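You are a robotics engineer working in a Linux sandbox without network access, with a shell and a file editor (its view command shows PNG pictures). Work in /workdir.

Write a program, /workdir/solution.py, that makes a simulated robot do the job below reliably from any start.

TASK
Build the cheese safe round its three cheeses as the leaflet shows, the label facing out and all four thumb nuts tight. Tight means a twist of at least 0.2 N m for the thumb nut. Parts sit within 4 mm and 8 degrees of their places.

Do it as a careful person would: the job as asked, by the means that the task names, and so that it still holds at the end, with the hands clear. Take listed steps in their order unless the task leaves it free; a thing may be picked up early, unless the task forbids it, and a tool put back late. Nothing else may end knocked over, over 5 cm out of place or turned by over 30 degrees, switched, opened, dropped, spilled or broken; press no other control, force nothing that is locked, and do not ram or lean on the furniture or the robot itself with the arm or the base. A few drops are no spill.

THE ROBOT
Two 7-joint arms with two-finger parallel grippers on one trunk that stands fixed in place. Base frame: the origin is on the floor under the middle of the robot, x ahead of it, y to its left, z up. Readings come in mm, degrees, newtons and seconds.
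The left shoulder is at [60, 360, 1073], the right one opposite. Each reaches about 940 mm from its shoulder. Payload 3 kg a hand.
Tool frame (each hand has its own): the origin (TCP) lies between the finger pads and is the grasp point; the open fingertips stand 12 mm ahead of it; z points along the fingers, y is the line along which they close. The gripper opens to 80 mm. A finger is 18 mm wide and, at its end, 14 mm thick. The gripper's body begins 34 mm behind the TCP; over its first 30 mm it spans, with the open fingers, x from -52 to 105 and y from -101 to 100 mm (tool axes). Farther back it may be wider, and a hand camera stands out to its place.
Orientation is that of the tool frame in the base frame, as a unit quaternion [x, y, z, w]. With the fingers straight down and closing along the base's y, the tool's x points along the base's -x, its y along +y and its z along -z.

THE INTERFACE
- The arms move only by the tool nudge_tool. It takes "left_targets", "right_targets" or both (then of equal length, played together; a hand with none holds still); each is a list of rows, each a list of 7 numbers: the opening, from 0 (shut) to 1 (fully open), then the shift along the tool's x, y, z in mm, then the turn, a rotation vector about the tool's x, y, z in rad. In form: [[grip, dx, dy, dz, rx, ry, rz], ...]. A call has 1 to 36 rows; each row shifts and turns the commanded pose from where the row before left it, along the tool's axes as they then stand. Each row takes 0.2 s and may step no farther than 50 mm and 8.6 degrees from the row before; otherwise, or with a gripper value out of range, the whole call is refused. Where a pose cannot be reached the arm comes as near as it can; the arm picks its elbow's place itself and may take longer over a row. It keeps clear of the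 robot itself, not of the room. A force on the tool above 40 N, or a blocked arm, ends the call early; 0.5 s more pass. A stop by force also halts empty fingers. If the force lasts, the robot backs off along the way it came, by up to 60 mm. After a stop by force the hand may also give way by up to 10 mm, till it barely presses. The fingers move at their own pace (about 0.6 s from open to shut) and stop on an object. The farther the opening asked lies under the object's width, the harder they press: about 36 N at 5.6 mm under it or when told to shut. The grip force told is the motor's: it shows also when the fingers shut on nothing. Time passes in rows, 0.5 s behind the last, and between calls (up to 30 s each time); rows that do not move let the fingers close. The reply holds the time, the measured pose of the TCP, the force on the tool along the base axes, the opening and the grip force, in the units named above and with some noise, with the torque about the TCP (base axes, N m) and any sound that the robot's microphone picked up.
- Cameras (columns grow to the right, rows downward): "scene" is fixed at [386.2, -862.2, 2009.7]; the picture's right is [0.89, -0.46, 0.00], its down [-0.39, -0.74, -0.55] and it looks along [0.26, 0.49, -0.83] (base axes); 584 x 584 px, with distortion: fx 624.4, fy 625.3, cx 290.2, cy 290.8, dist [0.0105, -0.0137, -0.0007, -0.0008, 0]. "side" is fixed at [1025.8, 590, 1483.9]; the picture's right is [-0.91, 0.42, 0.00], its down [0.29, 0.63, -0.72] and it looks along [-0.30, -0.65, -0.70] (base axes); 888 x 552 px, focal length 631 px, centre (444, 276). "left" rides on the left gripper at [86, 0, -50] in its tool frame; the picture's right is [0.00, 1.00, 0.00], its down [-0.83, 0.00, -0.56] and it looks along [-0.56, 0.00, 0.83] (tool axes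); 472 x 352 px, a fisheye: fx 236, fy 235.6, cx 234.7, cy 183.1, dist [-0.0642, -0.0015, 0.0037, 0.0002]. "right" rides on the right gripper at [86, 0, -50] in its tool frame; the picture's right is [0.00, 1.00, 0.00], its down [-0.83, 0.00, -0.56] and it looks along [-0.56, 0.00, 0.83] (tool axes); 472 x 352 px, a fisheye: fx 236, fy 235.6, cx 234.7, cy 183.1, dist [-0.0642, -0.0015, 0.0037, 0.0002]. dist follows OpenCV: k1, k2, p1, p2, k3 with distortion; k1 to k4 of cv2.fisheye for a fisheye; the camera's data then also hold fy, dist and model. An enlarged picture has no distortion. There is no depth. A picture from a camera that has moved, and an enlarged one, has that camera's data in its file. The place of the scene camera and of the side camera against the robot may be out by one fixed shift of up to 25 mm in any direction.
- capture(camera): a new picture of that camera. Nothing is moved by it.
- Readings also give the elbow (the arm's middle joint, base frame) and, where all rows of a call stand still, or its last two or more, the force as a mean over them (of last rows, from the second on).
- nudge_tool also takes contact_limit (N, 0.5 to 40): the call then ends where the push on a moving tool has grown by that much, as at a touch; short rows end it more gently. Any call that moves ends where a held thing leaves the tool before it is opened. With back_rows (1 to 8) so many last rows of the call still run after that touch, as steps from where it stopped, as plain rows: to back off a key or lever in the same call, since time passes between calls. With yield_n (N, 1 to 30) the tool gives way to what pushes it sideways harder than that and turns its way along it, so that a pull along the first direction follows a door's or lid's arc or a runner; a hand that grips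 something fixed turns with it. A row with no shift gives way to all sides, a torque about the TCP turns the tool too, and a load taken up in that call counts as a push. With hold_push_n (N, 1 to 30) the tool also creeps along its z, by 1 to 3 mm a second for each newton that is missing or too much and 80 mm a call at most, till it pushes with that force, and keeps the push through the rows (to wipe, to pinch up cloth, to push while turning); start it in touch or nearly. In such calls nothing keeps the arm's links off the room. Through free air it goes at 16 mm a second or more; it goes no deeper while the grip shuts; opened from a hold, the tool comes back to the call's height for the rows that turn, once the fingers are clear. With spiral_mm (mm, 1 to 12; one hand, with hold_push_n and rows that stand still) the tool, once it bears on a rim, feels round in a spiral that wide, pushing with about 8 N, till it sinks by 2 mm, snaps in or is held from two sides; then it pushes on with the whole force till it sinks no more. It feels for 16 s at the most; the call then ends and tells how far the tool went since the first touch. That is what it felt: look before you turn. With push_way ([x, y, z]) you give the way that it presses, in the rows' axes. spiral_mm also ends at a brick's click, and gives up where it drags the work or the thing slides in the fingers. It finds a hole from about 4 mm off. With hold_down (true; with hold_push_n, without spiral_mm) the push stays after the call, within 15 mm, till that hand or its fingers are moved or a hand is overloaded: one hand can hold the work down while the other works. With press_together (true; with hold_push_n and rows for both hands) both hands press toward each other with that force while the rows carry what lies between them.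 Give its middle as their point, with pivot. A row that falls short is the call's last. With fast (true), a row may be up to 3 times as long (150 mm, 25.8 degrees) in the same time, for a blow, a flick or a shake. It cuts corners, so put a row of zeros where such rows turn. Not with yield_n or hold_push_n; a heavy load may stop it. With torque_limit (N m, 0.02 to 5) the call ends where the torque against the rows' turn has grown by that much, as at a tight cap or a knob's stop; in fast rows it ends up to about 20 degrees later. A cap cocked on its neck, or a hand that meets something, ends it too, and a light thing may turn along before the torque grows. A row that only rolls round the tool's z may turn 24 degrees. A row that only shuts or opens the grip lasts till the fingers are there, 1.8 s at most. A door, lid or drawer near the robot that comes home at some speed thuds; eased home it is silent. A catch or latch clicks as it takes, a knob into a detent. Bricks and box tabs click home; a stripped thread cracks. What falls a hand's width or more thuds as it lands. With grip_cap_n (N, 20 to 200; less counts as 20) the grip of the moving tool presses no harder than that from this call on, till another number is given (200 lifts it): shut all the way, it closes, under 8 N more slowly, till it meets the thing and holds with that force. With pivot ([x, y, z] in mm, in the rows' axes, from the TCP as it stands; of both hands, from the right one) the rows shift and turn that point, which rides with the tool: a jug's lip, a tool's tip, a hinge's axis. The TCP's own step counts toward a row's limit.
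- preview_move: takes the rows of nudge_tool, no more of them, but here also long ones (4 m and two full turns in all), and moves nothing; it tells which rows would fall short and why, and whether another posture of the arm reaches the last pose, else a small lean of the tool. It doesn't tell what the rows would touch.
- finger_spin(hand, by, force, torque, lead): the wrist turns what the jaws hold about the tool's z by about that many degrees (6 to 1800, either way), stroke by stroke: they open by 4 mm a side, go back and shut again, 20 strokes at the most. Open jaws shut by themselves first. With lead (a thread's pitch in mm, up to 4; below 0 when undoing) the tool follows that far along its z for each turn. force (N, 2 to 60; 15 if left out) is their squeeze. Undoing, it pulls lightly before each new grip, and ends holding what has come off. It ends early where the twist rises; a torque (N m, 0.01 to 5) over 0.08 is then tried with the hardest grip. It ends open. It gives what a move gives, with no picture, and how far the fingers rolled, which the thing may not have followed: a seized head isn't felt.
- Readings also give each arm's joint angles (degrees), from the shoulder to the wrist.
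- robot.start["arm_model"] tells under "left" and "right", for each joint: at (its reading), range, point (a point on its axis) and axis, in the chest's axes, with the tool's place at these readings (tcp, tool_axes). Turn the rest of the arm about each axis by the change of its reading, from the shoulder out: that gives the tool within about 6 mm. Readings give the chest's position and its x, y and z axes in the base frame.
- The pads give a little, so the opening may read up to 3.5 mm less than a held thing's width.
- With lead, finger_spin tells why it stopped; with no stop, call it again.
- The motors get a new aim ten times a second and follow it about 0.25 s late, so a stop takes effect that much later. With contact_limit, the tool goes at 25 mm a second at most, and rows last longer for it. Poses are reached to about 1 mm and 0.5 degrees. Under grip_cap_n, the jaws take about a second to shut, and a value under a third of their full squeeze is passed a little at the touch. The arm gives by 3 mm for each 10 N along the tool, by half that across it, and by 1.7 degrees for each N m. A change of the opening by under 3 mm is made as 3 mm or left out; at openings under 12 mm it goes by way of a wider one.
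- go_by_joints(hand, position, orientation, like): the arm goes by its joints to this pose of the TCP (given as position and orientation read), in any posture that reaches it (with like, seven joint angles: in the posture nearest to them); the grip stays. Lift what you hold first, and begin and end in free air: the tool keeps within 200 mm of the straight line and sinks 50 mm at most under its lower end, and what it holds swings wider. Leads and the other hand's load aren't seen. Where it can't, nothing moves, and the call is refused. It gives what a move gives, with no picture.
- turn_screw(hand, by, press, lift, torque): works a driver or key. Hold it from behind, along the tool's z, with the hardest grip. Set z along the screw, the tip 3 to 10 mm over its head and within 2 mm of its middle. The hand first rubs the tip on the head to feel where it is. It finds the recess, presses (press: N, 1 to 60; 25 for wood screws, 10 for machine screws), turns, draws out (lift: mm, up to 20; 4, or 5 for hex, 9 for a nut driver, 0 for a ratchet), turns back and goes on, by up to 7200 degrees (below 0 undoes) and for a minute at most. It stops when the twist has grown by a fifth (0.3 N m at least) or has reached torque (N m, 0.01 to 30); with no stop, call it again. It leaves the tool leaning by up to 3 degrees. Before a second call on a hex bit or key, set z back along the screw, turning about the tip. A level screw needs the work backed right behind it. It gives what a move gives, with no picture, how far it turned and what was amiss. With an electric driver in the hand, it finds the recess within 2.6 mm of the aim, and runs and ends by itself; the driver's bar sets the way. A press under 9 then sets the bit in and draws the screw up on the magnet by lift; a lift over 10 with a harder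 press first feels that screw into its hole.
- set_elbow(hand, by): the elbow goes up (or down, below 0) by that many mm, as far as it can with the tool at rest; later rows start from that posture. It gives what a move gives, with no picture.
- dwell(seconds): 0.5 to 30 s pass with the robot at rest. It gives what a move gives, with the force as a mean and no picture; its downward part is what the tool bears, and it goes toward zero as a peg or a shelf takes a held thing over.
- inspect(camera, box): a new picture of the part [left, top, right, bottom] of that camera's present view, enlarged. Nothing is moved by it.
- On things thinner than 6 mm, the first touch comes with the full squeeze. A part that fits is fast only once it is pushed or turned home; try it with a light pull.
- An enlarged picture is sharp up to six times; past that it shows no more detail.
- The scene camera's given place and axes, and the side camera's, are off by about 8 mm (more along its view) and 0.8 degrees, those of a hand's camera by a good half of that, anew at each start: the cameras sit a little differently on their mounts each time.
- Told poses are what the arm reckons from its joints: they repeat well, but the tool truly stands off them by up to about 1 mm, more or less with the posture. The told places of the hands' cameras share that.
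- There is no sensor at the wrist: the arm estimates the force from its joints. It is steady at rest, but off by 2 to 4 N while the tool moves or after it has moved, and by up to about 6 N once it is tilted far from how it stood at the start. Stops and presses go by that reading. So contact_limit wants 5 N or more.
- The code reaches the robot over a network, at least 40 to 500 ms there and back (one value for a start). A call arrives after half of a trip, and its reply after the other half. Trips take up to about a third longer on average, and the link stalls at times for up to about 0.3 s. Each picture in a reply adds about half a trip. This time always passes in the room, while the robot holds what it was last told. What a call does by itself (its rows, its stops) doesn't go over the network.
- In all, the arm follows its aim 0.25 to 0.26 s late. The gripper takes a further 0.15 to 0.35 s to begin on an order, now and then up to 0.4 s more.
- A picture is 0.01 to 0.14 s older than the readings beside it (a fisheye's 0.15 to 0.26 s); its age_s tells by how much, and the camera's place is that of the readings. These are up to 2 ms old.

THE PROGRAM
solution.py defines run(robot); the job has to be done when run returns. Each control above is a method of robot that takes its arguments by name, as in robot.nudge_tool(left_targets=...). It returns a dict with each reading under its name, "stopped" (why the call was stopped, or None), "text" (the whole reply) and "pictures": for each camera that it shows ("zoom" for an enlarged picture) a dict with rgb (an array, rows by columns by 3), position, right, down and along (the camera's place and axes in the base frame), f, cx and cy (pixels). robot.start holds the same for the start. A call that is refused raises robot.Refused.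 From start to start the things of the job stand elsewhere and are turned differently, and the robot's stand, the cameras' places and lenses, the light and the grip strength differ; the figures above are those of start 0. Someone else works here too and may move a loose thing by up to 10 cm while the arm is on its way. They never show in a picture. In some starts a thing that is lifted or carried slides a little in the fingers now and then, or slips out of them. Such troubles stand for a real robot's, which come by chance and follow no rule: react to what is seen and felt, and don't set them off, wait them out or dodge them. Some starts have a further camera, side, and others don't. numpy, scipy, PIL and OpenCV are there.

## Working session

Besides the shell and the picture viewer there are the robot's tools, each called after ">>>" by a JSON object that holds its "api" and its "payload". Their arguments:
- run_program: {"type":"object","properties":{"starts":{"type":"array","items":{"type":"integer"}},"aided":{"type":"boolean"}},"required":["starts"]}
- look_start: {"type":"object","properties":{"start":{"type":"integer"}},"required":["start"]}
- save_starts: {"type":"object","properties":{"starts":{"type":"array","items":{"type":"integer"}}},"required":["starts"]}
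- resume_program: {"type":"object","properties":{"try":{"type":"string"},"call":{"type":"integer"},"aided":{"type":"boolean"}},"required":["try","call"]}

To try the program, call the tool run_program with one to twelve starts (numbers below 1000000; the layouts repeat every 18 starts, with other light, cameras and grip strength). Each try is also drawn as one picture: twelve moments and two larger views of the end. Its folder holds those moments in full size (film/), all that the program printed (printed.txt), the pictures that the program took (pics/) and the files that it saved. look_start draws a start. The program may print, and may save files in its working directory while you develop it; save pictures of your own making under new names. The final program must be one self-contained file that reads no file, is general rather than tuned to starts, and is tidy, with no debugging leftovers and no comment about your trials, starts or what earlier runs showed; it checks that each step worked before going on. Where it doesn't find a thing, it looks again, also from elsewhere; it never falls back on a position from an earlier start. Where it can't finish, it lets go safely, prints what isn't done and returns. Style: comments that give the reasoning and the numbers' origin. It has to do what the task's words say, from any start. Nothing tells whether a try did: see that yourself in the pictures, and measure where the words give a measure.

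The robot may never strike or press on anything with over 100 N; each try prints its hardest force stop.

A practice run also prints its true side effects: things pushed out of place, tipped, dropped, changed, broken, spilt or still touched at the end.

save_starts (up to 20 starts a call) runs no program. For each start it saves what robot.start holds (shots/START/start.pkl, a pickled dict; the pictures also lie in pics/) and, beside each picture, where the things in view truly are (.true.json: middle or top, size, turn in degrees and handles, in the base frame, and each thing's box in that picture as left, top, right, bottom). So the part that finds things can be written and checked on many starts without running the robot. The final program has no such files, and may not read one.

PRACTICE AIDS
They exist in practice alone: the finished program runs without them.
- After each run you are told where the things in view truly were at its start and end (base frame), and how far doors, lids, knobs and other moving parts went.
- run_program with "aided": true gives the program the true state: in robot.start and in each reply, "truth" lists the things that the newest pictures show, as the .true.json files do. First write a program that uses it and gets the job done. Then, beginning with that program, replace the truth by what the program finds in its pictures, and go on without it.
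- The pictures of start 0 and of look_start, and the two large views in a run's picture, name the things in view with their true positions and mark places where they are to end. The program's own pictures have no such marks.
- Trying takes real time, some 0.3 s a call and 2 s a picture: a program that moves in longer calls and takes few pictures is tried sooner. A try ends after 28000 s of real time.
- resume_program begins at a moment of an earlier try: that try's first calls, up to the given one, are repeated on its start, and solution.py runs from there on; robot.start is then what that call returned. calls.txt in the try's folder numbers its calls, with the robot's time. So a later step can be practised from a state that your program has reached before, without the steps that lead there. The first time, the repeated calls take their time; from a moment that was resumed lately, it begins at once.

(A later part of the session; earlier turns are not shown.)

```bash
cd /workdir; cat dev/x4.py; cat dev/wrapdev.py dev/build.py dev/lg dev/rec.py dev/devtools.py dev/load.py
```

```text
_ALL=[n for n in ['goat cheese','ashed cheese','washed cheese','long panel','short panel','labelled panel']+[f'nut {i}' for i in (1,2,3,4)]]
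SKIPS={s:_ALL for s in (21,23)}|{s:_ALL+['roof']+[f'post {i}' for i in (1,2,3,4)] for s in (0,5,2,4)}
_NAME={'post':'grooved post','nut':'thumb nut','long panel':'long gauze panel','short panel':'short gauze panel','labelled panel':'labelled gauze panel','base':'cheese safe base','roof':'cheese safe roof'}
def _things(R):
    t=R.last.get('truth') or []
    return t['things'] if isinstance(t,dict) else t
def _tr(R,kind,near,skip=()):
    c=[t for t in _things(R) if t['name']==_NAME.get(kind,kind) and all(np.linalg.norm(np.array(t['centre'])-s)>4 for s in skip)]
    return min(c,key=lambda t:np.linalg.norm(np.array(t['centre'])-near)) if c else None
def _s(t): return t and {k:v for k,v in t.items() if k not in('box','size','name')}
def _extra(r): return {k:v for k,v in r.items() if k[:4] not in ('left','ches','text','pict','righ','trut')}
def nuts(b,S):
    arm=b.right; R=b.robot; N=R.note
    def look(tag=''):
        M=np.array(R.last['right_moment']); R.inspect(camera='right',box=[190,130,280,220])
        t=_tr(R,'nut',arm.pose[:3,3]); o=_tr(R,'roof',arm.pose[:3,3])
        N('T',tag,'toolyaw %.1f'%arm.stance(arm.pose)[3],'z %.1f'%arm.pose[2,3],'Mz',M[2],'w',arm.width,'g',arm.squeeze,_s(t),o and o['yaw'])
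        return t['yaw'] if t else None
    def back(nut,shut,to=STROKE/2):
        arm.opening=33.; up=tool_pose(*arm.aim[:2,3],nut.place[2]+NUT_HOLD,yaw_of(arm.aim))
        rows=arm.still(1)+arm.rows([up],5.)+arm.roll(arm.twist(arm.aim)-to); arm.opening=shut; b.play({arm:rows+arm.still(1)})
    def roll(nut,deg,step,still=0):
        seated=b.base.place[2]+EAVES+ROOF; lead=min(deg/360,nut.place[2]-seated)
        b.play({arm:arm.rows([raised(arm.aim,-lead)],1.)+arm.roll(deg,step)+arm.still(still)}); nut.pose=raised(nut.pose,-lead)
    def probe(nut):
        back(nut,0.); look('probe')
        for k in range(3):
            for j in range(3): roll(nut,2,2,2); look('+2')
            b.set_opening(arm,33); look('open'); b.set_opening(arm,0); look('shut')
        for j in range(3): roll(nut,20,4,2); look('+20')
        b.set_opening(arm,33); look('open')
    def spin(nut,**k):
        r=R.finger_spin(hand='right',lead=1.0,**k); arm.read(r); N('SPIN',k,_extra(r),r['text'][:400].replace('\n',' ')); arm.opening=arm.width; look('spun')
        nut.pose=shift(*nut.place[:2],max(arm.pose[2,3]-NUT_HOLD,b.base.place[2]+EAVES+ROOF)); return r
    for i,proto in enumerate({21:'13',23:'42'}[S]):
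        N('=====',21+i,'proto',proto)
        nut=b.start_nut(RODS[i]); b.leave(arm); look('started')
        if i==0: N('TRUTHKEYS',type(R.last.get('truth')),str(R.last.get('truth'))[:600])
        if proto in '13':
            for k in range(7): back(nut,22.); roll(nut,STROKE,23.9); look('stroke')
        if proto=='1':
            done=0
            for k in range(4):
                back(nut,22.); y=look('back')
                for j in range(7):
                    roll(nut,40,10,2); y2=look('+40')
                    done+=abs(wrap(y-y2))<25; y=y2
                    if done>1: break
                if done>1: break
            probe(nut)
        if proto=='3':
            for k in range(3):
                r=spin(nut,by=500,force=15,torque=.3)
                if r['fingers rolled']<490: break
            probe(nut)
        if proto=='4':
            for k in range(11): back(nut,0.); roll(nut,STROKE,23.9,2); look('stroke')
            probe(nut)
        if proto=='2':
            for k in range(4): back(nut,22.); roll(nut,STROKE,23.9); look('stroke')
            for k in range(2):
                r=spin(nut,by=1500,force=25,torque=.25)
                if r['fingers rolled']<1490: break
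            probe(nut)
        b.let_go(arm); b.check_base(arm); nut.seat=shift(*RODS[i],EAVES+ROOF); b.look(arm,[nut])
def _drop(b,arm,part,spot,height,tilt=0,way=(30,0,20)):
    R=b.robot; N=R.note; others=[p.place+(0,0,p.shape.high[2]/2) if not hasattr(p,'c') else p.c for p in b.parts if p is not part]
    goal=b.tool_for(arm,placed(*spot,TABLE+height,yaw_of(b.pose_of(part))))
    if abs(arm.twist(goal))>100: goal=b.tool_for(arm,placed(*spot,TABLE+height,yaw_of(b.pose_of(part))-arm.twist(goal)))
    b.travel(arm,goal)
    cl=b.cloud()
    for yw in (0,40,-40,80,-80,120,-120) if tilt else ():
        g=goal@turn('z',yw)@turn('y',tilt)
        if arm.reaches(g,20) and all(clearance(p,arm.opening,cl,arm.held)>15 for p in arm.route([g],10,5)): b.move({arm:[g]}); break
    kind=part.kind; b.leave(arm); arm.opening=60.; b.play({arm:arm.rows([frame(way)@arm.aim],8.)+arm.still(3)}); N('DROP',kind,spot,height,tilt)
    part.pose=placed(*spot,TABLE,0); b.withdraw(arm); t=None
    for tw in (-70,0,70):
        p=np.r_[spot,TABLE]; b.travel(arm,b.lookout(arm,tool_pose(*spot,1010,arm.easy_yaw(p)+tw)@shift(50))); b.picture(arm); t=_tr(R,kind,p,others) or t; N('T far',kind,_s(t))
    part.kind='dropped'
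    if not t or t['centre'][2]<700: part.pose=shift(0,0,0); part.c=np.zeros(3); return None
    c=part.c=np.array(t['centre']); r=np.linalg.norm(part.shape.high-part.shape.low)/2*.8; h=t['foot_top_z'][1]-TABLE
    part.shape=Shape([block(r,r,0,h)]); part.pose=placed(*c[:2],TABLE,0); SHAPES['d%d'%len(SHAPES)]=part.shape
    cl=b.cloud()
    for tw,z in ((-45,60),(45,60)):
        P=tool_pose(*c[:2],TABLE+h+z,arm.easy_yaw(c)+tw)
        while clearance(P,80,cl)<12: P=raised(P,10)
        b.travel(arm,arm.within_reach(P,10)); b.enlarged(arm,c+corners((-r,-r,-10),(r,r,10)),10); t=_tr(R,kind,c,others) or t; N('T near',kind,_s(t))
    return t
def drops(b,S):
    R=b.robot; N=R.note; arm=b.right
    plan=[('goat cheese',(780,-230),110,60*(S==0)),('ashed cheese',(790,-130),110,50*(S==5)),('washed cheese',(740,-60),110,60*(S==5)),
          ('nut',(720,-250),150,0),('nut',(800,-200),150,60),('nut',(760,-100),80,0),('nut',(720,-170),30,60*(S==0)),('post',(760,-170),120,0),('post',(740,-40),10,0)]
    for i,(kind,spot,h,tilt) in enumerate(plan):
        N('=====',21+i,kind)
        try:
            part=b.fetch(kind,nut_grips() if kind=='nut' else post_grips() if kind=='post' else cheese_grips(kind))
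            _drop(b,arm,part,spot,h,tilt,(0,40,20) if h>10 else (0,60,0))
        except Mishap as e: N('MISHAP',e); b.recover()
def panels(b,S):
    R=b.robot; N=R.note; L=b.left
    for i,(kind,spot) in enumerate({2:[('labelled panel',(710,-120)),('short panel',(700,10))],4:[('labelled panel',(785,-100)),('short panel',(785,10))]}[S]):
        N('=====',21+i,kind)
        panel=min(b.loose(kind),key=lambda p:np.linalg.norm(p.place-L.shoulder)); b.take(L,panel,corner_grips(panel)); b.feel(L,raised(L.aim,32),limit=10.)
        end=-np.sign(L.grip.pose[0,3]); b.travel(L,b.tool_for(L,placed(*spot,TABLE+60,-90*end))); b.move({L:[L.aim@turn('x',(8 if S==2 else -8))]})
        half=panel.shape.high[0]; others=[p.place+(0,0,61.5) for p in b.parts if p is not panel]
        b.leave(L); L.opening=60.; b.play({L:L.rows([L.aim@shift(z=-60)],15.)+L.still(3)}); panel.pose=placed(*spot,TABLE,0); t=None
        arm=b.right
        for tw in (-70,0,70):
            p=np.r_[spot,TABLE]; b.travel(arm,b.lookout(arm,tool_pose(*spot,1010,arm.easy_yaw(p)+tw)@shift(50))); b.picture(arm); t=_tr(R,kind,p,others) or t; N('T far',kind,_s(t))
        panel.kind='dropped'; c=np.array(t['centre']); F=placed(*c,t['yaw']); panel.pose=F@turn('x',90)@shift(z=-61.5)
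        if F[0,1]<0: F=F@turn('z',180)
        yaw=yaw_of(F)%180; rail=apply(F,(0,-54.5,0)); yaw+=180*(abs(arm.twist(placed(*rail,yaw)))>abs(arm.twist(placed(*rail,yaw+180))))
        top=t['foot_top_z'][1]; G=tool_pose(*rail[:2],top+12,yaw)
        b.travel(arm,raised(G,70),26.); b.enlarged(arm,apply(panel.pose,panel.shape.skin),10); N('T near',_s(_tr(R,kind,c,others)))
        b.move({arm:[raised(G,4)]}); b.feel(arm,raised(G,-22),6.,1.0); N('TOUCH tip z',arm.pose[2,3]-12); b.enlarged(arm,apply(arm.pose,corners((-25,-25,0),(25,25,14))),5)
        b.move({arm:[raised(arm.pose,.2)]},settle=1); b.set_opening(arm,0.); b.enlarged(arm,apply(arm.pose,corners((-25,-25,0),(25,25,14))),5)
        def T(tag): b.picture(arm); N('T',tag,'w',arm.width,_s(_tr(R,kind,arm.pose[:3,3],others)))
        T('shut')
        for h,st in ((8,2),(20,5),(100,15)):
            b.play({arm:arm.rows([raised(arm.aim,h)],st)+arm.still(2)}); T('up%d'%h)
        if arm.width>8:
            b.play({arm:arm.rows([tool_pose(620,-100,TABLE+150,270)],25.)+arm.still(2)}); T('moved')
            for lean in (45,90):
                N('stop',b.play({arm:arm.rows([tool_pose(620,-100,TABLE+150,270,0,lean)],25.,6.)+arm.still(2)}),arm.joints); T('lean%d'%lean)
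            b.play({arm:arm.rows([tool_pose(620,-100,TABLE+150,270)],25.,6.)+arm.still(2)}); T('back')
            b.play({arm:arm.rows([tool_pose(760,-220,TABLE+100,270),tool_pose(760,-220,TABLE+45,270)],25.)})
        b.set_opening(arm,40.); b.play({arm:arm.still(3)}); T('dropped'); b.travel(arm,arm.rest)
    N('===== 25 reach')
    for arm,y,yaw,sg in ((b.right,-150,270,1),(b.left,20,90,-1)):
        b.travel(arm,tool_pose(620,y,1000,yaw),60.)
        for st in ((560,y,980,yaw,0,45*sg),(500,y,950,yaw,0,90*sg),(490,y,745,yaw,0,90*sg),(500,y,950,yaw,0,90*sg),(620,y,1000,yaw,0,0)):
            N('stop',b.play({arm:arm.rows([tool_pose(*st)],35.)+arm.still(1)}),arm.joints)
        e=arm.easy_yaw((680,y))
        for yw in (e-70,e,e+70):
            for tilt in (-70,0,40,0):
                N('stop',round(yw-e),tilt,b.play({arm:arm.rows([tool_pose(680,y,1000,yw,tilt)],35.)+arm.still(1)}),arm.joints)
        b.travel(arm,arm.rest)
def EXTRA(b,S):
    (nuts if S in(21,23) else drops if S in(0,5) else panels)(b,S)
import os as _os
np.set_printoptions(suppress=True,precision=2,linewidth=200)
_REC=None
def _e(a,b): return to_step(inverse(a)@b)*[1,1,1,57.3,57.3,57.3]
def _p(P): return np.r_[P[:3,3],yaw_of(P),tilt_of(P)]
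def _overlay(view,parts,others):
    im=view.rgb.clip(0,255).astype('u1').copy()
    for t in traces_of([view],parts,others,0.6):
        good=t.weight*(np.abs(t.linearise()[0])<np.maximum(.5*t.scale,.7))>.3
        for q,g in zip(t.pixels,good): cv2.circle(im,(int(q[0]*16),int(q[1]*16)),9,(0,255,255) if g else (255,0,255),-1,cv2.LINE_AA,4)
    return im
_fit0=fit
def fit(views,freedoms,others=(),*a,**k):
    before={p:p.pose for p in freedoms}
    r=_fit0(views,freedoms,others,*a,**k)
    if _REC and 'widths' not in k and not (len(views)==1 and a==() and k.get('reach')==0):
        for p in freedoms: _REC.note('  fit',p.kind,p.hand or '','sup %.2f'%r[p],'d',_e(before[p],p.pose),'at',to_step(inverse(before[p]@inverse(before[p]))@p.pose@turn('x',180))*[1,1,1,57.3,57.3,57.3] if p.hand else _p(p.pose))
        if views and _REC.n>_SURVEYED[0]:
            ims=[cv2.resize(_overlay(v,list(freedoms),list(dict.fromkeys([*others,*freedoms]))),(472,472)) for v in views]
            _os.makedirs('ov',exist_ok=True); cv2.imwrite(f'ov/{_REC.n:04d}_{list(freedoms)[0].kind.split()[0]}.jpg',np.hstack(ims)[...,::-1],[1,88])
    return r
_SURVEYED=[0]
_held0=fit_held
def fit_held(view,part,sigma,others):
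    p0=part.pose; r=_held0(view,part,sigma,others)
    if _REC:
        _REC.note('  hold',part.kind,'sup %.2f'%r,'d(tool)',_e(np.eye(4),part.pose@inverse(p0)),'at',_e(np.eye(4),part.pose@turn('x',180)))
        _os.makedirs('ov',exist_ok=True); cv2.imwrite(f'ov/{_REC.n:04d}_hold_{part.kind.split()[0]}.jpg',cv2.resize(_overlay(view,[part],others),(472,472))[...,::-1],[1,88])
    return r
_mp0,_ms0,_ls0=EndFace.measured_pose,EndFace.moved_since,label_side
_ei0=EndFace.__init__
def _ei(s,view,panel): _ei0(s,view,panel); s.dev=view,panel
def _mp(s):
    r=_mp0(s); view,panel=s.dev
    _REC.note('  endface foot',s.foot(),None if r is None else _e(np.eye(4),r@inverse(s.pose)),'at',None if r is None else _e(np.eye(4),r@inverse(panel.pose@inverse(s.pose)@inverse(rail_grip(panel,np.sign(r[0,0])).pose))))
    return r
def _ms(s,e):
    r=_ms0(s,e); _REC.note('  moved %.2f'%r); return r
EndFace.__init__,EndFace.measured_pose,EndFace.moved_since=_ei,_mp,_ms
def label_side(view,panel):
    r=_ls0(view,panel); pose=view.seen_pose(panel); side=np.sign(inverse(pose)[1,3])
    red=lambda xs: view.colours(to_pixels(view.lens,apply(pose,[(x,3*side,RAIL+z) for x in xs for z in(4,7,10)]))[None])[0,:,0].mean()
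    _REC.note('  label',r,'seen side',side,'ratio %.2f'%(red(range(-24,25,3))/red((-46,-42,-38,38,42,46)))); return r
_play0=Rig.play
def _play(s,rows,**o):
    r=_play0(s,rows,**o)
    _REC.note('play',*[f'{a.name[0]}{len(q)} {a.stance(a.pose)} w{a.width} g{s.robot.last.get(a.name+"_grip_force")} F{a.force} M{np.array(s.robot.last[a.name+"_moment"])}' for a,q in rows.items()],o or '',s.robot.last.get('heard') or '')
    return r
Rig.play=_play
class _Pk(_pickle.Pickler):
    def persistent_id(s,o):
        if isinstance(o,Recorder): return 'robot'
        if isinstance(o,Shape):
            for k,v in SHAPES.items():
                if v is o: return 'shape:'+k
        if isinstance(o,type) and globals().get(o.__name__) is o: return 'class:'+o.__name__
class _Up(_pickle.Unpickler):
    def persistent_load(s,i):
        return _REC if i=='robot' else SHAPES[i[6:]] if i[:6]=='shape:' else globals()[i[6:]]
def run(robot):
    global _REC
    robot=_REC=Recorder(robot); first=0
    if RESUME:
        import io,base64
        first,n0,blob=RESUME; b=_Up(io.BytesIO(base64.b64decode(blob))).load(); robot.n=n0
        if 'left_position' in robot.start:
            for a in b.arms: a.read(robot.start)
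    else: b=Builder(robot)
    steps=b.steps(); import re
    S=int((re.findall(r'start(\d+)$',_os.getcwd())or[-1])[0]); skip=globals().get('SKIPS',{}).get(S,SKIP if not ONLY or S in ONLY else [])
    try:
        for i,(name,step) in enumerate(steps):
            if i<first or name in skip: continue
            if i>=STOP: break
            with open(f'ck{i:02d}.pkl','wb') as f: _Pk(f).dump(b); _pickle.dump(robot.n,f)
            robot.note('=====',i,name); t=robot.clock
            _SURVEYED[0]=10**9 if i==0 else 0
            b.carry_out(step)
            print(i,name,'%.0f'%(robot.clock-t),end='; ')
        with open(f'ck{i if i>=STOP else i+1:02d}.pkl','wb') as f: _Pk(f).dump(b); _pickle.dump(robot.n,f)
        if EXTRA: EXTRA(b,S)
        if STOP>50: b.stand_down(); print('DONE %.0f'%robot.clock)
    except Exception as e:
        robot.note('EXC',_traceback.format_exc()); print('\nFAILED',name,repr(e))
        b.stand_down()
_print0=print
def print(*a,**k):
    _print0(*a,**k)
    if _REC and 'end' not in k and 'file' not in k: _REC.note('PRINT',*a)
#!/usr/bin/env python3
"""build.py [final] [stop=N] [resume=RUN:step] [skip=a,b] [extra=file]"""
import sys,pickle,base64,pickletools,io
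D='/workdir/dev/'; A=dict((a.split('=',1)+[''])[:2] for a in sys.argv[1:])
src=''.join(open(D+f+'.py').read() for f in 'geo shapes vision finder arms bench builder'.split())
if 'final' not in A:
    res='None'
    if 'resume' in A:
        run,i=A['resume'].split(':'); raw=open(f'/workdir/runs/{run}/ck{int(i):02d}.pkl','rb').read()
        f=io.BytesIO(raw)
        for op,_,_ in pickletools.genops(f): pass
        n=pickle.load(f); res=repr((int(i),n,base64.b64encode(raw).decode())); print('resume at call',n)
    src+=open(D+'rec.py').read()+open(D+'wrapdev.py').read()
    src+=f"RESUME={res}\nSTOP={A.get('stop',99)}\nSKIP={A.get('skip','').split(',')}\nONLY=[{A.get('only','')}]\nEXTRA=None\n"
    if 'extra' in A: src+=open(D+A['extra']).read()
open('/workdir/solution.py','w').write(src); compile(src,'solution.py','exec')
#!/bin/bash
# lg RUN from to [width]
awk "/===== $2 /{p=1} /===== $3 /{p=0} p" /workdir/runs/$1/log.txt | grep '^\[' | sed 's/{.contact_limit.: \([0-9]*\).0}/CL\1/; s/stopped nudge_tool.*as was asked.*/STOP/; s/ M\[[^]]*\]//g; s/  */ /g' | cut -c1-${4:-150}


# ---------------------------------------------------------------- dev wrapper
import pickle as _pickle, time as _time, traceback as _traceback
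class Recorder:
    def __init__(s, robot):
        s._r=robot; s.start=robot.start; s.Refused=robot.Refused; s.n=0; s.clock=robot.start.get('clock',0)
        s.f=open('record.pkl','wb'); s.log=open('log.txt','w'); s._dump('start',{},robot.start)
    def _dump(s,name,kw,r):
        if isinstance(r,dict):
            r=dict(r); r['pictures']={c:{**{k:v for k,v in p.items() if k!='rgb'},'png':cv2.imencode('.png',p['rgb'])[1]} for c,p in r.get('pictures',{}).items()}
        _pickle.dump((name,kw,r),s.f); s.f.flush()
    def note(s,*a):
        print(f'[{s.n} {s.clock:.0f}]',*a,file=s.log); s.log.flush()
    def __getattr__(s,name):
        def call(**kw):
            try: r=getattr(s._r,name)(**kw)
            except s.Refused as e:
                s.n+=1; s._dump(name,kw,str(e)); s.note('REFUSED',name,e); raise
            s.n+=1; s.clock=r.get('clock',s.clock); s._dump(name,kw,r); s.last=r
            if r.get('stopped'): s.note('stopped',name,r['stopped'][:110])
            return r
        return call
import pickle, json, glob, time
np.set_printoptions(suppress=True,precision=2,linewidth=160)
def load_view(path,cams):
    p,r=pickle.load(open(path,'rb'))
    h='left' if np.linalg.norm(p['position']-r['left_position'])<110 else 'right'
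    return View(p,cams[h],frame(r[h+'_position'],Rotation.from_quat(r[h+'_orientation']).as_matrix()),r[h+'_gripper_width'])
KIND={'cheese safe base':'base','grooved post':'post','slatted rack':'rack','long gauze panel':'long panel','short gauze panel':'short panel','labelled gauze panel':'labelled panel','cheese safe roof':'roof','thumb nut':'nut'}
def truth_parts(s):
    T={}
    for f in glob.glob(f'/workdir/shots/{s}/pics/*.true.json'):
        for t in json.load(open(f))['things']: T[(t['name'],tuple(t['centre']))]=t
    out=[]
    for t in T.values():
        k=KIND.get(t['name'],t['name']); P=placed(*t['centre'][:2],t['foot_top_z'][0],t['yaw'])
        if k=='labelled panel': P=P@shift(y=5.5)
        out.append(Part(k,P))
    return out
def overlay(view,parts,others=(),scale=1):
    im=cv2.resize(view.rgb.clip(0,255).astype('u1'),None,fx=scale,fy=scale,interpolation=cv2.INTER_CUBIC)
    for t in traces_of([view],parts,list(parts)+list(others),0.6):
        good=t.weight*(np.abs(t.linearise()[0])<np.maximum(.5*t.scale,.7))>.3
        for q,g in zip((t.pixels+.5)*scale-.5,good): cv2.circle(im,(int(q[0]*16),int(q[1]*16)),11,(0,255,255) if g else (255,0,255),-1,cv2.LINE_AA,4)
    return im
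def sheet(ims,out,cols=4):
    h=max(i.shape[0] for i in ims);w=max(i.shape[1] for i in ims);cols=min(cols,len(ims))
    W=np.zeros((h*((len(ims)+cols-1)//cols),w*cols,3),'u1')
    for k,i in enumerate(ims): W[k//cols*h:k//cols*h+i.shape[0],k%cols*w:k%cols*w+i.shape[1]]=i
    cv2.imwrite(out,W[...,::-1])
def load_record(d):
    out=[]
    with open(d+'/record.pkl','rb') as f:
        while True:
            try: n,kw,r=pickle.load(f)
            except Exception: break
            out.append((n,kw,r))
    return out
def decoded(r):
    r=dict(r); r['pictures']={c:{**{k:v for k,v in p.items() if k!='png'},'rgb':cv2.imdecode(p['png'],1)} for c,p in r['pictures'].items()}
    return r
def views_of(d,cams,only=None,off=0):
    V={}; last=None
    for i,(n,kw,r) in enumerate(load_record(d)):
        if isinstance(r,str): continue
        if 'left_position' in r: last=r
        if n in('capture','inspect') and (only is None or i+off in only):
            h=kw['camera']
            if h not in cams: continue
            p=list(decoded(r)['pictures'].values())[0]
            V[i+off]=View(p,cams[h],last[h+'_gripper_width'])
    return V
def errs(a,b): return to_step(inverse(a)@b)*[1,1,1,57.3,57.3,57.3]
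# offline loader: exec all sources + devtools, and load checkpoints
import sys,pickle,io
D='/workdir/dev/'
for f in 'geo shapes vision finder arms bench builder devtools'.split(): exec(compile(open(D+f+'.py').read(),D+f+'.py','exec'))
class _Up(pickle.Unpickler):
    def persistent_load(s,i):
        return None if i=='robot' else SHAPES[i[6:]] if i[:6]=='shape:' else globals()[i[6:]]
def ck(run,i): return _Up(open(f'/workdir/runs/{run}/ck{i:02d}.pkl','rb')).load()
def P_(P): return np.r_[P[:3,3],yaw_of(P),tilt_of(P)]
```

```bash
cd /workdir; for s in 0 5; do echo "=== $s"; grep -n -E "DROP|T far|T near|limit at|=====" runs/015_start$s/log.txt | cut -c1-260; done
```

```text
=== 0
1:[0 0] ===== 0 look round
21:[19 17] ===== 1 clear the roof out of the way
36:[33 48] ===== 2 bring the base within reach
37:[33 48] ===== 3 rack
56:[51 68] ===== 4 slide the base to the work place
67:[61 84] ===== 21 goat cheese
77:[70 101] DROP goat cheese (780, -230) 110 60
79:[72 106] T far goat cheese {'centre': [767.0, -212.0, 761.0], 'yaw': 112.0, 'tilt': 106, 'foot_top_z': [734.0, 789.0]}
81:[74 108] T far goat cheese {'centre': [767.0, -212.0, 761.0], 'yaw': 112.0, 'tilt': 106, 'foot_top_z': [734.0, 789.0]}
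83:[76 111] T far goat cheese {'centre': [767.0, -212.0, 761.0], 'yaw': 112.0, 'tilt': 106, 'foot_top_z': [734.0, 789.0]}
85:[78 115] T near goat cheese {'centre': [767.0, -212.0, 761.0], 'yaw': 112.0, 'tilt': 106, 'foot_top_z': [734.0, 789.0]}
87:[80 118] T near goat cheese {'centre': [767.0, -212.0, 761.0], 'yaw': 112.0, 'tilt': 106, 'foot_top_z': [734.0, 789.0]}
88:[80 118] ===== 22 ashed cheese
97:[88 131] DROP ashed cheese (790, -130) 110 0
99:[90 134] T far ashed cheese {'centre': [790.0, -127.0, 764.0], 'yaw': -89.0, 'tilt': 0, 'foot_top_z': [740.0, 788.0]}
101:[92 137] T far ashed cheese {'centre': [790.0, -127.0, 764.0], 'yaw': -89.0, 'tilt': 0, 'foot_top_z': [740.0, 788.0]}
103:[94 140] T far ashed cheese {'centre': [790.0, -127.0, 764.0], 'yaw': -89.0, 'tilt': 0, 'foot_top_z': [740.0, 788.0]}
105:[96 144] T near ashed cheese {'centre': [790.0, -127.0, 764.0], 'yaw': -89.0, 'tilt': 0, 'foot_top_z': [740.0, 788.0]}
107:[98 147] T near ashed cheese {'centre': [790.0, -127.0, 764.0], 'yaw': -89.0, 'tilt': 0, 'foot_top_z': [740.0, 788.0]}
108:[98 147] ===== 23 washed cheese
124:[113 169] ===== 24 nut
133:[121 183] DROP nut (720, -250) 150 0
135:[123 186] T far nut None
137:[125 189] T far nut None
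139:[127 192] T far nut None
140:[127 192] ===== 25 nut
150:[136 207] DROP nut (800, -200) 150 60
154:[138 210] ===== 26 nut
=== 5
1:[0 0] ===== 0 look round
21:[20 18] ===== 1 clear the roof out of the way
36:[34 51] ===== 2 bring the base within reach
37:[34 51] ===== 3 rack
61:[57 77] ===== 4 slide the base to the work place
72:[67 91] ===== 21 goat cheese
81:[75 106] DROP goat cheese (780, -230) 110 0
83:[77 110] T far goat cheese {'centre': [782.0, -221.0, 756.0], 'yaw': -95.0, 'tilt': 0, 'foot_top_z': [740.0, 771.0]}
85:[79 113] T far goat cheese {'centre': [782.0, -221.0, 756.0], 'yaw': -95.0, 'tilt': 0, 'foot_top_z': [740.0, 771.0]}
87:[81 116] T far goat cheese {'centre': [782.0, -221.0, 756.0], 'yaw': -95.0, 'tilt': 0, 'foot_top_z': [740.0, 771.0]}
89:[83 120] T near goat cheese {'centre': [782.0, -221.0, 756.0], 'yaw': -95.0, 'tilt': 0, 'foot_top_z': [740.0, 771.0]}
91:[85 123] T near goat cheese {'centre': [782.0, -221.0, 756.0], 'yaw': -95.0, 'tilt': 0, 'foot_top_z': [740.0, 771.0]}
92:[85 123] ===== 22 ashed cheese
102:[94 139] DROP ashed cheese (790, -130) 110 50
106:[96 142] ===== 23 washed cheese
116:[105 157] DROP washed cheese (740, -60) 110 60
120:[107 160] ===== 24 nut
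129:[115 172] DROP nut (720, -250) 150 0
131:[117 176] T far nut {'centre': [733.0, -309.0, 749.0], 'yaw': 82.0, 'tilt': 180, 'foot_top_z': [740.0, 758.0]}
133:[119 179] T far nut {'centre': [733.0, -309.0, 749.0], 'yaw': 82.0, 'tilt': 180, 'foot_top_z': [740.0, 758.0]}
135:[121 182] T far nut {'centre': [733.0, -309.0, 749.0], 'yaw': 82.0, 'tilt': 180, 'foot_top_z': [740.0, 758.0]}
137:[123 186] T near nut {'centre': [733.0, -309.0, 749.0], 'yaw': 82.0, 'tilt': 180, 'foot_top_z': [740.0, 758.0]}
139:[125 190] T near nut {'centre': [733.0, -309.0, 749.0], 'yaw': 82.0, 'tilt': 180, 'foot_top_z': [740.0, 758.0]}
140:[125 190] ===== 25 nut
147:[130 198] ===== 26 nut
150:[133 200] stopped nudge_tool stopped in row 1 (right hand): the force on the tool passed its limit at 40 N (the readings are from after the
152:[133 200] MISHAP stopped in row 1 (right hand): the force on the tool passed its limit at 40 N (the readings are from after the stop); the commanded pose is now the measured one
154:[134 201] ===== 27 nut
161:[139 206] ===== 28 post
170:[147 218] DROP post (760, -170) 120 0
172:[149 221] T far post {'centre': [759.0, -161.0, 805.0], 'yaw': -115.0, 'tilt': 0, 'foot_top_z': [740.0, 870.0]}
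174:[151 224] T far post {'centre': [759.0, -161.0, 805.0], 'yaw': -115.0, 'tilt': 0, 'foot_top_z': [740.0, 870.0]}
176:[153 227] T far post {'centre': [759.0, -161.0, 805.0], 'yaw': -115.0, 'tilt': 0, 'foot_top_z': [740.0, 870.0]}
178:[155 231] T near post {'centre': [759.0, -161.0, 805.0], 'yaw': -115.0, 'tilt': 0, 'foot_top_z': [740.0, 870.0]}
180:[157 234] T near post {'centre': [759.0, -161.0, 805.0], 'yaw': -115.0, 'tilt': 0, 'foot_top_z': [740.0, 870.0]}
181:[157 234] ===== 29 post
203:[178 269] DROP post (740, -40) 10 0
205:[180 273] T far post {'centre': [740.0, -35.0, 805.0], 'yaw': 14.0, 'tilt': 0, 'foot_top_z': [740.0, 870.0]}
207:[182 275] T far post {'centre': [740.0, -35.0, 805.0], 'yaw': 14.0, 'tilt': 0, 'foot_top_z': [740.0, 870.0]}
209:[184 278] T far post {'centre': [740.0, -35.0, 805.0], 'yaw': 14.0, 'tilt': 0, 'foot_top_z': [740.0, 870.0]}
211:[186 282] T near post {'centre': [740.0, -35.0, 805.0], 'yaw': 14.0, 'tilt': 0, 'foot_top_z': [740.0, 870.0]}
213:[188 286] T near post {'centre': [740.0, -35.0, 805.0], 'yaw': 14.0, 'tilt': 0, 'foot_top_z': [740.0, 870.0]}
```

```bash
cd /workdir; sed -n '108,175p' runs/015_start0/log.txt | cut -c1-230; echo; sed -n '92,162p' runs/015_start5/log.txt | cut -c1-230
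```

```text
[98 147] ===== 23 washed cheese
[99 149] play r5 [ 639.5  -114.7   820.6   271.13    0.01    0.65] w57.0 g0.1 F[ 0.6 -0.7  0. ] M[ 0.25 -0.04 -0.04]  
[100 149]   fit washed cheese  sup 1.00 d [-0.6  -0.47 -0.24 -0.    0.01  0.  ] at [ 639.37 -117.06  747.66  -88.91    0.01]
[101 150] play r1 [ 639.8  -114.    800.2   271.21   -0.16   -0.16] w57.0 g0.1 F[-0.5 -0.2 -0.3] M[ 0.07 -0.2  -0.09]  
[102 153] play r9 [ 639.2  -114.4   763.8   271.21   -0.16   -0.16] w57.0 g0.1 F[ 0.  -0.4  0.6] M[ 0.05 -0.17  0.06] {'contact_limit': 7.0} 
[103 154] play r1 [ 639.3  -114.4   764.    271.21   -0.16   -0.16] w42.7 g14.1 F[ 0.1 -0.3  0.6] M[ 0.03 -0.16  0.06]  
[104 155] play r1 [ 639.5  -114.3   777.9   271.21   -0.08   -0.24] w42.7 g14.3 F[ 0.2 -1.1 -1.1] M[ 0.04 -0.19  0.06]  
[105 156] stopped nudge_tool stopped in row 5 (right hand): the held thing left the tool; the commanded pose is now the measured one
[105 156] play r5 [739.2  -57.5  866.8  271.13   0.08  -0.24] w38.8 g0.0 F[ 0.7 -0.4 -0.5] M[ 0.01 -0.17 -0.05]  
[105 156] MISHAP stopped in row 5 (right hand): the held thing left the tool; the commanded pose is now the measured one
[106 157] play l2 [ 640.3   469.9  1020.4   179.77   -0.11   -0.11] w80.0 g0.1 F[0.  1.7 0.1] M[-0.4  -0.14 -0.05] r2 [739.   -57.5  867.   271.13   0.08  -0.08] w38.8 g0.1 F[ 0.7 -0.5 -1.1] M[-0.01 -0.1  -0.08]  
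[107 158] play r1 [739.   -57.5  867.   271.13   0.08  -0.08] w56.8 g0.0 F[ 0.6 -0.3 -1.1] M[-0.02 -0.09 -0.09]  
[108 162] play r17 [ 696.    -33.5  1009.5   149.04   -0.17    0.19] w79.8 g0.0 F[ 0.3 -0.7 -0.2] M[ 0.05 -0.02 -0.02]  
[110 166] play r14 [ 721.7  -107.2  1008.9   249.06   -0.13   -0.19] w79.8 g0.1 F[ 1.1 -0.3 -1.1] M[ 0.05 -0.05  0.01]  
[112 169] play r14 [ 776.8   -74.5  1010.1   348.64   -0.11   -0.01] w79.8 g0.0 F[-0.2 -0.3  0.7] M[ 0.02 -0.11  0.04]  
[113 169]   fit washed cheese  sup 0.86 d [-1.24  0.87 -0.51  0.   -0.02  0.  ] at [729.79 -81.36 739.49   0.     0.02]
[113 169] ===== 24 nut
[114 174] play r15 [672.    10.5  800.8  239.9   -0.14   0.21] w37.6 g0.1 F[ 0.3 -0.9  0.7] M[ 0.19 -0.17 -0.07]  
[115 174]   fit nut  sup 0.98 d [-0.57  0.06  0.15  0.    0.   -0.  ] at [671.71  10.36 740.12  -0.     0.  ]
[116 175] play r1 [672.8   10.9  775.7  240.    -0.11  -0.2 ] w37.6 g0.1 F[ 0.1 -0.8  0.2] M[ 0.12 -0.2   0.07]  
[117 177] play r6 [671.6   10.3  754.4  240.    -0.11  -0.2 ] w37.6 g0.0 F[ 0.   0.3 -0.4] M[ 0.05 -0.16  0.09] {'contact_limit': 7.0} 
[118 178] play r1 [671.5   10.4  754.5  240.    -0.11  -0.2 ] w23.8 g36.4 F[-0.3  0.5 -0.3] M[ 0.03 -0.18  0.06]  
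[119 179] play r1 [670.7   10.   769.2  240.    -0.02  -0.26] w23.8 g36.1 F[ 0.4 -0.5 -2.1] M[ 0.16 -0.19  0.04]  
[120 181] play r8 [ 720.4  -250.1   906.    240.      0.16    0.04] w23.8 g35.7 F[ 0.1 -0.3 -1.3] M[ 0.05 -0.12 -0.01]  
[121 183] play r9 [ 720.5  -209.9   924.8   240.1     0.16    0.04] w59.8 g0.1 F[ 0.1 -0.2 -1.5] M[ 0.01 -0.23  0.06]  thud
[121 183] DROP nut (720, -250) 150 0
[122 186] play r11 [ 671.7  -236.4  1010.7   164.37   -0.21   -0.14] w79.7 g0.0 F[-0.4 -1.  -0.7] M[ 0.18 -0.08 -0.19]  
[123 186] T far nut None
[124 189] play r10 [ 691.3  -291.   1010.6   234.77   -0.05   -0.1 ] w79.7 g0.1 F[-0.7 -1.5 -0.5] M[ 0.26 -0.16  0.01]  
[125 189] T far nut None
[126 192] play r10 [ 748.1  -291.1  1010.3   304.46    0.26    0.01] w79.7 g0.1 F[ 0.  -0.3  0. ] M[-0.02 -0.15 -0.06]  
[127 192] T far nut None
[127 192] ===== 25 nut
[128 195] play r10 [723.5   33.4  800.6  254.72  -0.14  -0.18] w38.2 g0.0 F[ 0.  -1.1  0.2] M[ 0.12 -0.13  0.  ]  
[129 195]   fit nut  sup 0.80 d [ 0.56 -0.42  0.08  0.    0.   -0.  ] at [724.42  32.48 740.06   0.     0.  ]
[130 196] play r1 [725.1   32.1  774.8  255.21   0.07   0.09] w38.2 g0.0 F[-1.1 -0.9 -0.5] M[ 0.15 -0.19  0.02]  
[131 198] play r5 [725.1   32.7  755.1  255.05  -0.02   0.16] w38.2 g0.0 F[ 0.2 -1.   0.3] M[ 0.14 -0.2   0.12] {'contact_limit': 7.0} 
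[132 199] play r1 [725.1   32.7  755.1  255.05  -0.02   0.16] w23.8 g36.1 F[ 0.2 -0.8  0.2] M[ 0.12 -0.22  0.12]  
[133 200] play r1 [724.9   32.5  770.   255.05  -0.     0.  ] w23.8 g35.7 F[ 0.1 -0.9 -1.8] M[ 0.1  -0.23 -0.01]  
[134 202] play r8 [ 799.2  -200.    905.3   255.05   -0.02    0.16] w23.8 g36.1 F[ 0.  -0.2 -0.4] M[ 0.04 -0.15 -0.1 ]  
[135 204] play r10 [ 799.7  -199.8   906.1   295.     59.67    0.06] w23.8 g35.9 F[ 3.2 -2.2  1.2] M[ 0.42  0.   -0.32]  
[136 207] play r9 [ 799.4  -159.8   924.7   295.     59.67    0.06] w59.8 g0.2 F[ 2.4 -3.   2.2] M[ 0.33 -0.05 -0.31]  thud
[136 207] DROP nut (800, -200) 150 60
[137 208] play r19 [ 790.6  -164.8   938.7   273.27   49.87    0.27] w79.7 g0.0 F[ 3.3 -1.7  0.9] M[ 0.1  -0.06 -0.43]  
[137 208] MISHAP right hand out of reach, approached as far as the arm can
[138 210] play l2 [ 640.    469.9  1020.4   179.77   -0.11   -0.11] w80.0 g0.0 F[-1.   0.4  1. ] M[-0.39 -0.24  0.04] r2 [ 790.6  -164.8   939.1   273.27   49.87    0.27] w79.7 g0.1 F[ 3.6 -1.3  1.1] M[ 0.07  0.   -0.47]  
[138 210] ===== 26 nut
[138 210] EXC Traceback (most recent call last):
  File "solution.py", line 2215, in run
    if EXTRA: EXTRA(b,S)
              ~~~~~^^^^^
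  File "solution.py", line 2367, in EXTRA
    (nuts if S in(21,23) else drops if S in(0,5) else panels)(b,S)
    ~~~~~~~~~~~~~~~~~~~~~~~~~~~~~~~~~~~~~~~~~~~~~~~~~~~~~~~~~^^^^^
  File "solution.py", line 2324, in drops
    part=b.fetch(kind,nut_grips() if kind=='nut' else post_grips() if kind=='post' else cheese_grips(kind))
  File "solution.py", line 1713, in fetch
    raise Failure(f"no {kind} can be taken where it stands")
<run_path>.Failure: no nut can be taken where it stands

[138 210] PRINT 
FAILED nut 4 Failure('no nut can be taken where it stands')
[139 210] play l1 [ 640.    469.9  1020.4   179.77   -0.11   -0.11] w80.0 g0.1 F[-0.8  0.5  1.1] M[-0.41 -0.23  0.04]  
[140 212] play l2 [ 640.    469.9  1020.4   179.77   -0.11   -0.11] w80.0 g0.0 F[-1.   0.3  1. ] M[-0.39 -0.25  0.04]  
[141 212] play r1 [ 790.6  -164.8   939.1   273.27   49.87    0.27] w79.7 g0.0 F[ 3.7 -1.3  1.1] M[ 0.09 -0.03 -0.47]  
[142 216] play r15 [ 630.8  -540.9  1020.    180.      0.23   -0.23] w79.7 g0.1 F[ 0.1  0.2 -0.5] M[-0.11 -0.07  0.12]  

[85 123] ===== 22 ashed cheese
[86 126] play r9 [ 623.3  -244.8   832.5   279.98    0.07   -0.09] w54.7 g0.0 F[ 0.1 -0.7 -0.3] M[ 0.43 -0.08 -0.03]  
[87 126]   fit ashed cheese  sup 0.71 d [-0.17  1.05 -0.01  0.    0.   -0.  ] at [ 624.42 -244.63  748.01  -95.16    0.  ]
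[88 127] play r1 [ 624.8  -244.    813.2   279.98    0.07   -0.09] w54.7 g0.1 F[0.1 0.4 0. ] M[ 0.28 -0.23 -0.08]  
[89 130] play r11 [ 624.7  -244.2   765.2   279.98    0.07   -0.09] w54.7 g0.0 F[-0.2  0.   1.7] M[ 0.07 -0.09  0.04] {'contact_limit': 7.0} 
[90 131] play r1 [ 624.7  -244.3   765.2   279.98    0.07   -0.09] w41.4 g11.0 F[-0.1  0.1  1.9] M[ 0.04 -0.08  0.05]  
[91 132] play r1 [ 624.4  -245.3   779.2   279.98    0.07   -0.09] w41.4 g11.2 F[ 0.1  0.6 -1.5] M[0.17 0.01 0.  ]  
[92 134] play r6 [ 790.9  -130.1   868.1   279.98    0.07   -0.09] w41.4 g11.7 F[-1.2 -0.8 -1.2] M[ 0.45 -0.13  0.09]  
[93 136] play r9 [ 790.   -129.8   868.3   319.44   50.17    0.53] w41.4 g11.1 F[ 0.5  1.1 -0.5] M[ 0.4  -0.29 -0.01]  
[94 139] play r9 [790.1  -90.6  887.2  319.54  50.11   0.32] w60.4 g0.1 F[ 0.7 -1.3 -1.6] M[ 0.35 -0.39  0.02]  thud
[94 139] DROP ashed cheese (790, -130) 110 50
[95 141] play r21 [ 772.9  -101.9   927.9   270.6    33.62    0.24] w80.2 g0.0 F[ 1.1  0.5 -0.9] M[ 0.   -0.09 -0.15]  
[95 141] MISHAP right hand out of reach, approached as far as the arm can
[96 142] play l2 [ 640.2   469.9  1020.5   179.77    0.     -0.11] w80.2 g0.1 F[ 0.5  0.  -0.5] M[-0.03  0.14  0.  ] r2 [ 773.   -102.    928.1   270.76   33.54    0.28] w80.2 g0.1 F[ 0.9  0.7 -0.7] M[ 0.01 -0.12 -0.14]  
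[96 142] ===== 23 washed cheese
[97 144] play r6 [638.3  -92.9  821.8  264.89   0.23   0.25] w57.0 g0.1 F[-0.4  0.3 -0.1] M[ 0.07 -0.09  0.03]  
[98 144]   fit washed cheese  sup 1.00 d [-2.12  0.9  -0.07 -0.    0.01 -0.  ] at [638.52 -94.   748.09 -95.16   0.01]
[99 146] play r1 [638.7  -90.4  801.6  264.89  -0.16  -0.01] w57.0 g0.1 F[-0.7  0.7 -0.7] M[ 0.19 -0.14 -0.16]  
[100 148] play r9 [638.6  -91.3  763.4  264.89  -0.16  -0.01] w57.0 g0.0 F[ 0.1 -0.2  1. ] M[ 0.14 -0.27 -0.03] {'contact_limit': 7.0} 
[101 149] play r1 [638.6  -91.3  763.5  264.89  -0.24  -0.09] w42.9 g9.0 F[ 0.3 -0.2  1.1] M[ 0.16 -0.25 -0.02]  
[102 150] play r1 [637.8  -91.6  778.2  265.06  -0.24  -0.09] w42.9 g8.3 F[ 0.1  0.  -2.5] M[ 0.22 -0.21 -0.08]  
[103 152] play r5 [740.5  -57.4  864.7  264.89  -0.24  -0.09] w42.9 g8.5 F[-0.4 -0.8  0.6] M[ 0.12 -0.18  0.  ]  
[104 155] play r10 [740.6  -56.8  865.8  304.75  59.96   0.4 ] w42.9 g8.1 F[ 0.   1.4 -0.4] M[ 0.31 -0.27  0.07]  
[105 157] play r9 [740.7  -17.1  884.9  304.75  59.96   0.4 ] w59.7 g0.1 F[ 0.3  0.3 -0.5] M[ 0.51 -0.31  0.1 ]  thud
[105 157] DROP washed cheese (740, -60) 110 60
[106 159] play r19 [731.9  -25.5  905.9  283.15  49.66  -0.  ] w79.8 g0.0 F[ 0.7  1.6 -0.7] M[ 0.1  -0.13  0.11]  
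[106 159] MISHAP right hand out of reach, approached as far as the arm can
[107 160] play l2 [ 640.2   470.1  1020.5   179.77    0.     -0.11] w80.2 g0.0 F[ 0.8  0.2 -0.6] M[-0.08  0.05  0.04] r2 [732.   -25.1  906.3  283.23  49.78   0.04] w79.8 g0.2 F[ 0.9  1.5 -0.5] M[ 0.19 -0.14  0.05]  
[107 160] ===== 24 nut
[108 162] play r8 [621.3  -15.2  800.   284.63  -0.23   0.11] w38.4 g0.0 F[0.  0.6 0.8] M[ 0.25 -0.19  0.  ]  
[109 162]   fit nut  sup 0.90 d [ 1.01  1.26  0.1   0.    0.   -0.  ] at [622.66 -14.85 740.02  -0.     0.  ]
[110 164] play r1 [622.3  -14.6  776.   285.11  -0.09  -0.07] w38.4 g0.0 F[ 0.  -0.5  1. ] M[ 0.13 -0.18  0.04]  
[111 166] play r6 [622.2  -14.3  754.8  284.95  -0.09  -0.07] w38.4 g0.2 F[-0.5 -0.5  0.7] M[ 0.24 -0.02  0.08] {'contact_limit': 7.0} 
[112 167] play r1 [622.1  -14.3  754.9  284.95  -0.09  -0.07] w23.9 g29.7 F[-0.6 -0.6  0.8] M[ 0.22 -0.02  0.05]  
[113 168] play r1 [622.3  -14.6  769.6  284.95  -0.11  -0.23] w23.9 g29.8 F[-0.5 -0.7 -0.8] M[ 0.45 -0.25  0.12]  
[114 170] play r8 [ 719.9  -249.5   906.1   284.95    0.09    0.07] w23.9 g30.4 F[ 0.4  0.5 -0.1] M[ 0.13 -0.24 -0.03]  
[115 172] play r9 [ 720.   -209.7   926.    284.95    0.09    0.07] w60.0 g0.0 F[ 0.  -0.9  0.1] M[ 0.25 -0.11  0.05]  thud
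[115 172] DROP nut (720, -250) 150 0
[116 176] play r17 [ 671.5  -236.7  1011.3   164.49   -0.23   -0.03] w79.8 g0.3 F[ 0.9  0.9 -0.9] M[ 0.19  0.03 -0.17]  
[117 176] T far nut {'centre': [733.0, -309.0, 749.0], 'yaw': 82.0, 'tilt': 180, 'foot_top_z': [740.0, 758.0]}
[118 179] play r10 [ 690.6  -291.3  1009.4   234.62   -0.05   -0.1 ] w79.8 g0.0 F[0.1 0.9 1.5] M[ 0.19 -0.14  0.  ]  
[119 179] T far nut {'centre': [733.0, -309.0, 749.0], 'yaw': 82.0, 'tilt': 180, 'foot_top_z': [740.0, 758.0]}
[120 182] play r10 [ 748.8  -290.9  1009.7   304.46   -0.11    0.2 ] w79.8 g0.0 F[ 0.3  0.6 -1.2] M[ 0.03 -0.07 -0.1 ]  
[121 182] T far nut {'centre': [733.0, -309.0, 749.0], 'yaw': 82.0, 'tilt': 180, 'foot_top_z': [740.0, 758.0]}
[122 186] play r17 [ 733.3  -309.    937.2   184.36    0.22   -0.24] w79.8 g0.1 F[-0.5 -0.6  1. ] M[ 0.34 -0.23 -0.18]  
[123 186] T near nut {'centre': [733.0, -309.0, 749.0], 'yaw': 82.0, 'tilt': 180, 'foot_top_z': [740.0, 758.0]}
[124 190] play r15 [ 733.2  -309.2   877.8   274.13    0.23   -0.25] w79.8 g0.0 F[-0.2 -0.9  0.6] M[ 0.33 -0.09 -0.04]  
[125 190] T near nut {'centre': [733.0, -309.0, 749.0], 'yaw': 82.0, 'tilt': 180, 'foot_top_z': [740.0, 758.0]}
[125 190] ===== 25 nut
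[126 194] play r13 [669.1   34.6  798.7  255.05  -0.11   0.23] w38.4 g0.1 F[-1.   0.8 -0.2] M[ 0.1  -0.16 -0.11]  
[127 194]   fit nut  sup 0.93 d [ 1.68  0.93  0.13 -0.   -0.    0.  ] at [671.79  35.75 739.96  -0.     0.  ]
[128 195] play r1 [673.4   39.7  787.   255.3   -0.15   1.12] w38.0 g0.0 F[-3.6  3.4 18.2] M[-0.14 -0.8   0.02]  
[128 195] MISHAP the right arm ended 13 mm and 1 degrees off its aim
[129 196] play l2 [ 639.8   470.2  1020.9   179.77    0.     -0.11] w80.2 g0.0 F[ 0.2 -0.4  1. ] M[ 0.   -0.01 -0.01] r2 [673.4   39.7  786.9  255.37  -0.19   1.45] w38.0 g0.0 F[-4.1  3.5 18. ] M[-0.14 -0.8   0.01]  
[130 198] play r3 [672.1   36.6  788.2  255.21   0.12   0.34] w38.4 g0.1 F[-1.7  1.6  4.9] M[-0.02 -0.29 -0.12] {'contact_limit': 12.0} 
[130 198] ===== 26 nut
[131 199] play r2 [672.1   35.4  800.   255.05   0.09  -0.07] w38.4 g0.0 F[-1.4  1.3 -1.1] M[ 0.11 -0.26 -0.09]  
[132 199]   fit nut  sup 0.98 d [-0.22  0.12  0.17  0.   -0.    0.  ] at [671.57  35.87 740.13   0.     0.  ]
[133 200] stopped nudge_tool stopped in row 1 (right hand): the force on the tool passed its limit at 40 N (the readings are from after the
[133 200] play r1 [672.4   36.6  788.1  255.14   0.07   0.09] w38.4 g0.1 F[-2.3 -1.1  3.9] M[ 0.33 -0.5  -0.08]  
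[133 200] MISHAP stopped in row 1 (right hand): the force on the tool passed its limit at 40 N (the readings are from after the stop); the commanded pose is now the measured one
[134 201] play l2 [ 640.2   470.1  1020.7   179.77    0.     -0.11] w80.2 g0.0 F[-0.5 -0.1  0.3] M[ 0.01 -0.07 -0.04] r2 [672.4   36.6  788.   255.14   0.07   0.09] w38.4 g0.0 F[-2.4 -1.1  3.6] M[ 0.33 -0.47 -0.08]  
[134 201] ===== 27 nut
[135 202] play r2 [671.2   35.7  799.8  255.05   0.09  -0.07] w38.4 g0.1 F[-0.9 -0.3 -1.5] M[ 0.37 -0.32 -0.25]  
[136 202]   fit nut  sup 1.00 d [-0.25 -0.22  0.15  0.   -0.    0.  ] at [671.32  35.65 740.28   0.     0.  ]
[137 204] play r1 [673.7   39.3  786.8  255.37  -0.24   1.2 ] w38.0 g0.1 F[-3.9  3.5 18.5] M[-0.09 -0.82 -0.16]  
[137 204] MISHAP the right arm ended 12 mm and 1 degrees off its aim
[138 205] play l2 [ 639.8   470.3  1020.9   179.77    0.     -0.11] w80.2 g0.0 F[ 0.  -0.3  0. ] M[ 0.01 -0.03 -0.07] r2 [673.4   39.3  786.7  255.37  -0.19   1.45] w38.0 g0.0 F[-3.2  3.6 18.1] M[-0.07 -0.79 -0.17]  
[139 206] play r3 [672.1   36.3  787.7  255.21   0.1    0.5 ] w38.4 g0.0 F[-2.   2.8  5. ] M[-0.08 -0.35 -0.3 ] {'contact_limit': 12.0} 
[139 206] ===== 28 post
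[140 208] play r6 [652.1  122.   906.5  244.42  -0.1    0.06] w38.4 g0.0 F[ 0.3  0.4 -0.2] M[ 0.13 -0.03 -0.09]  
```

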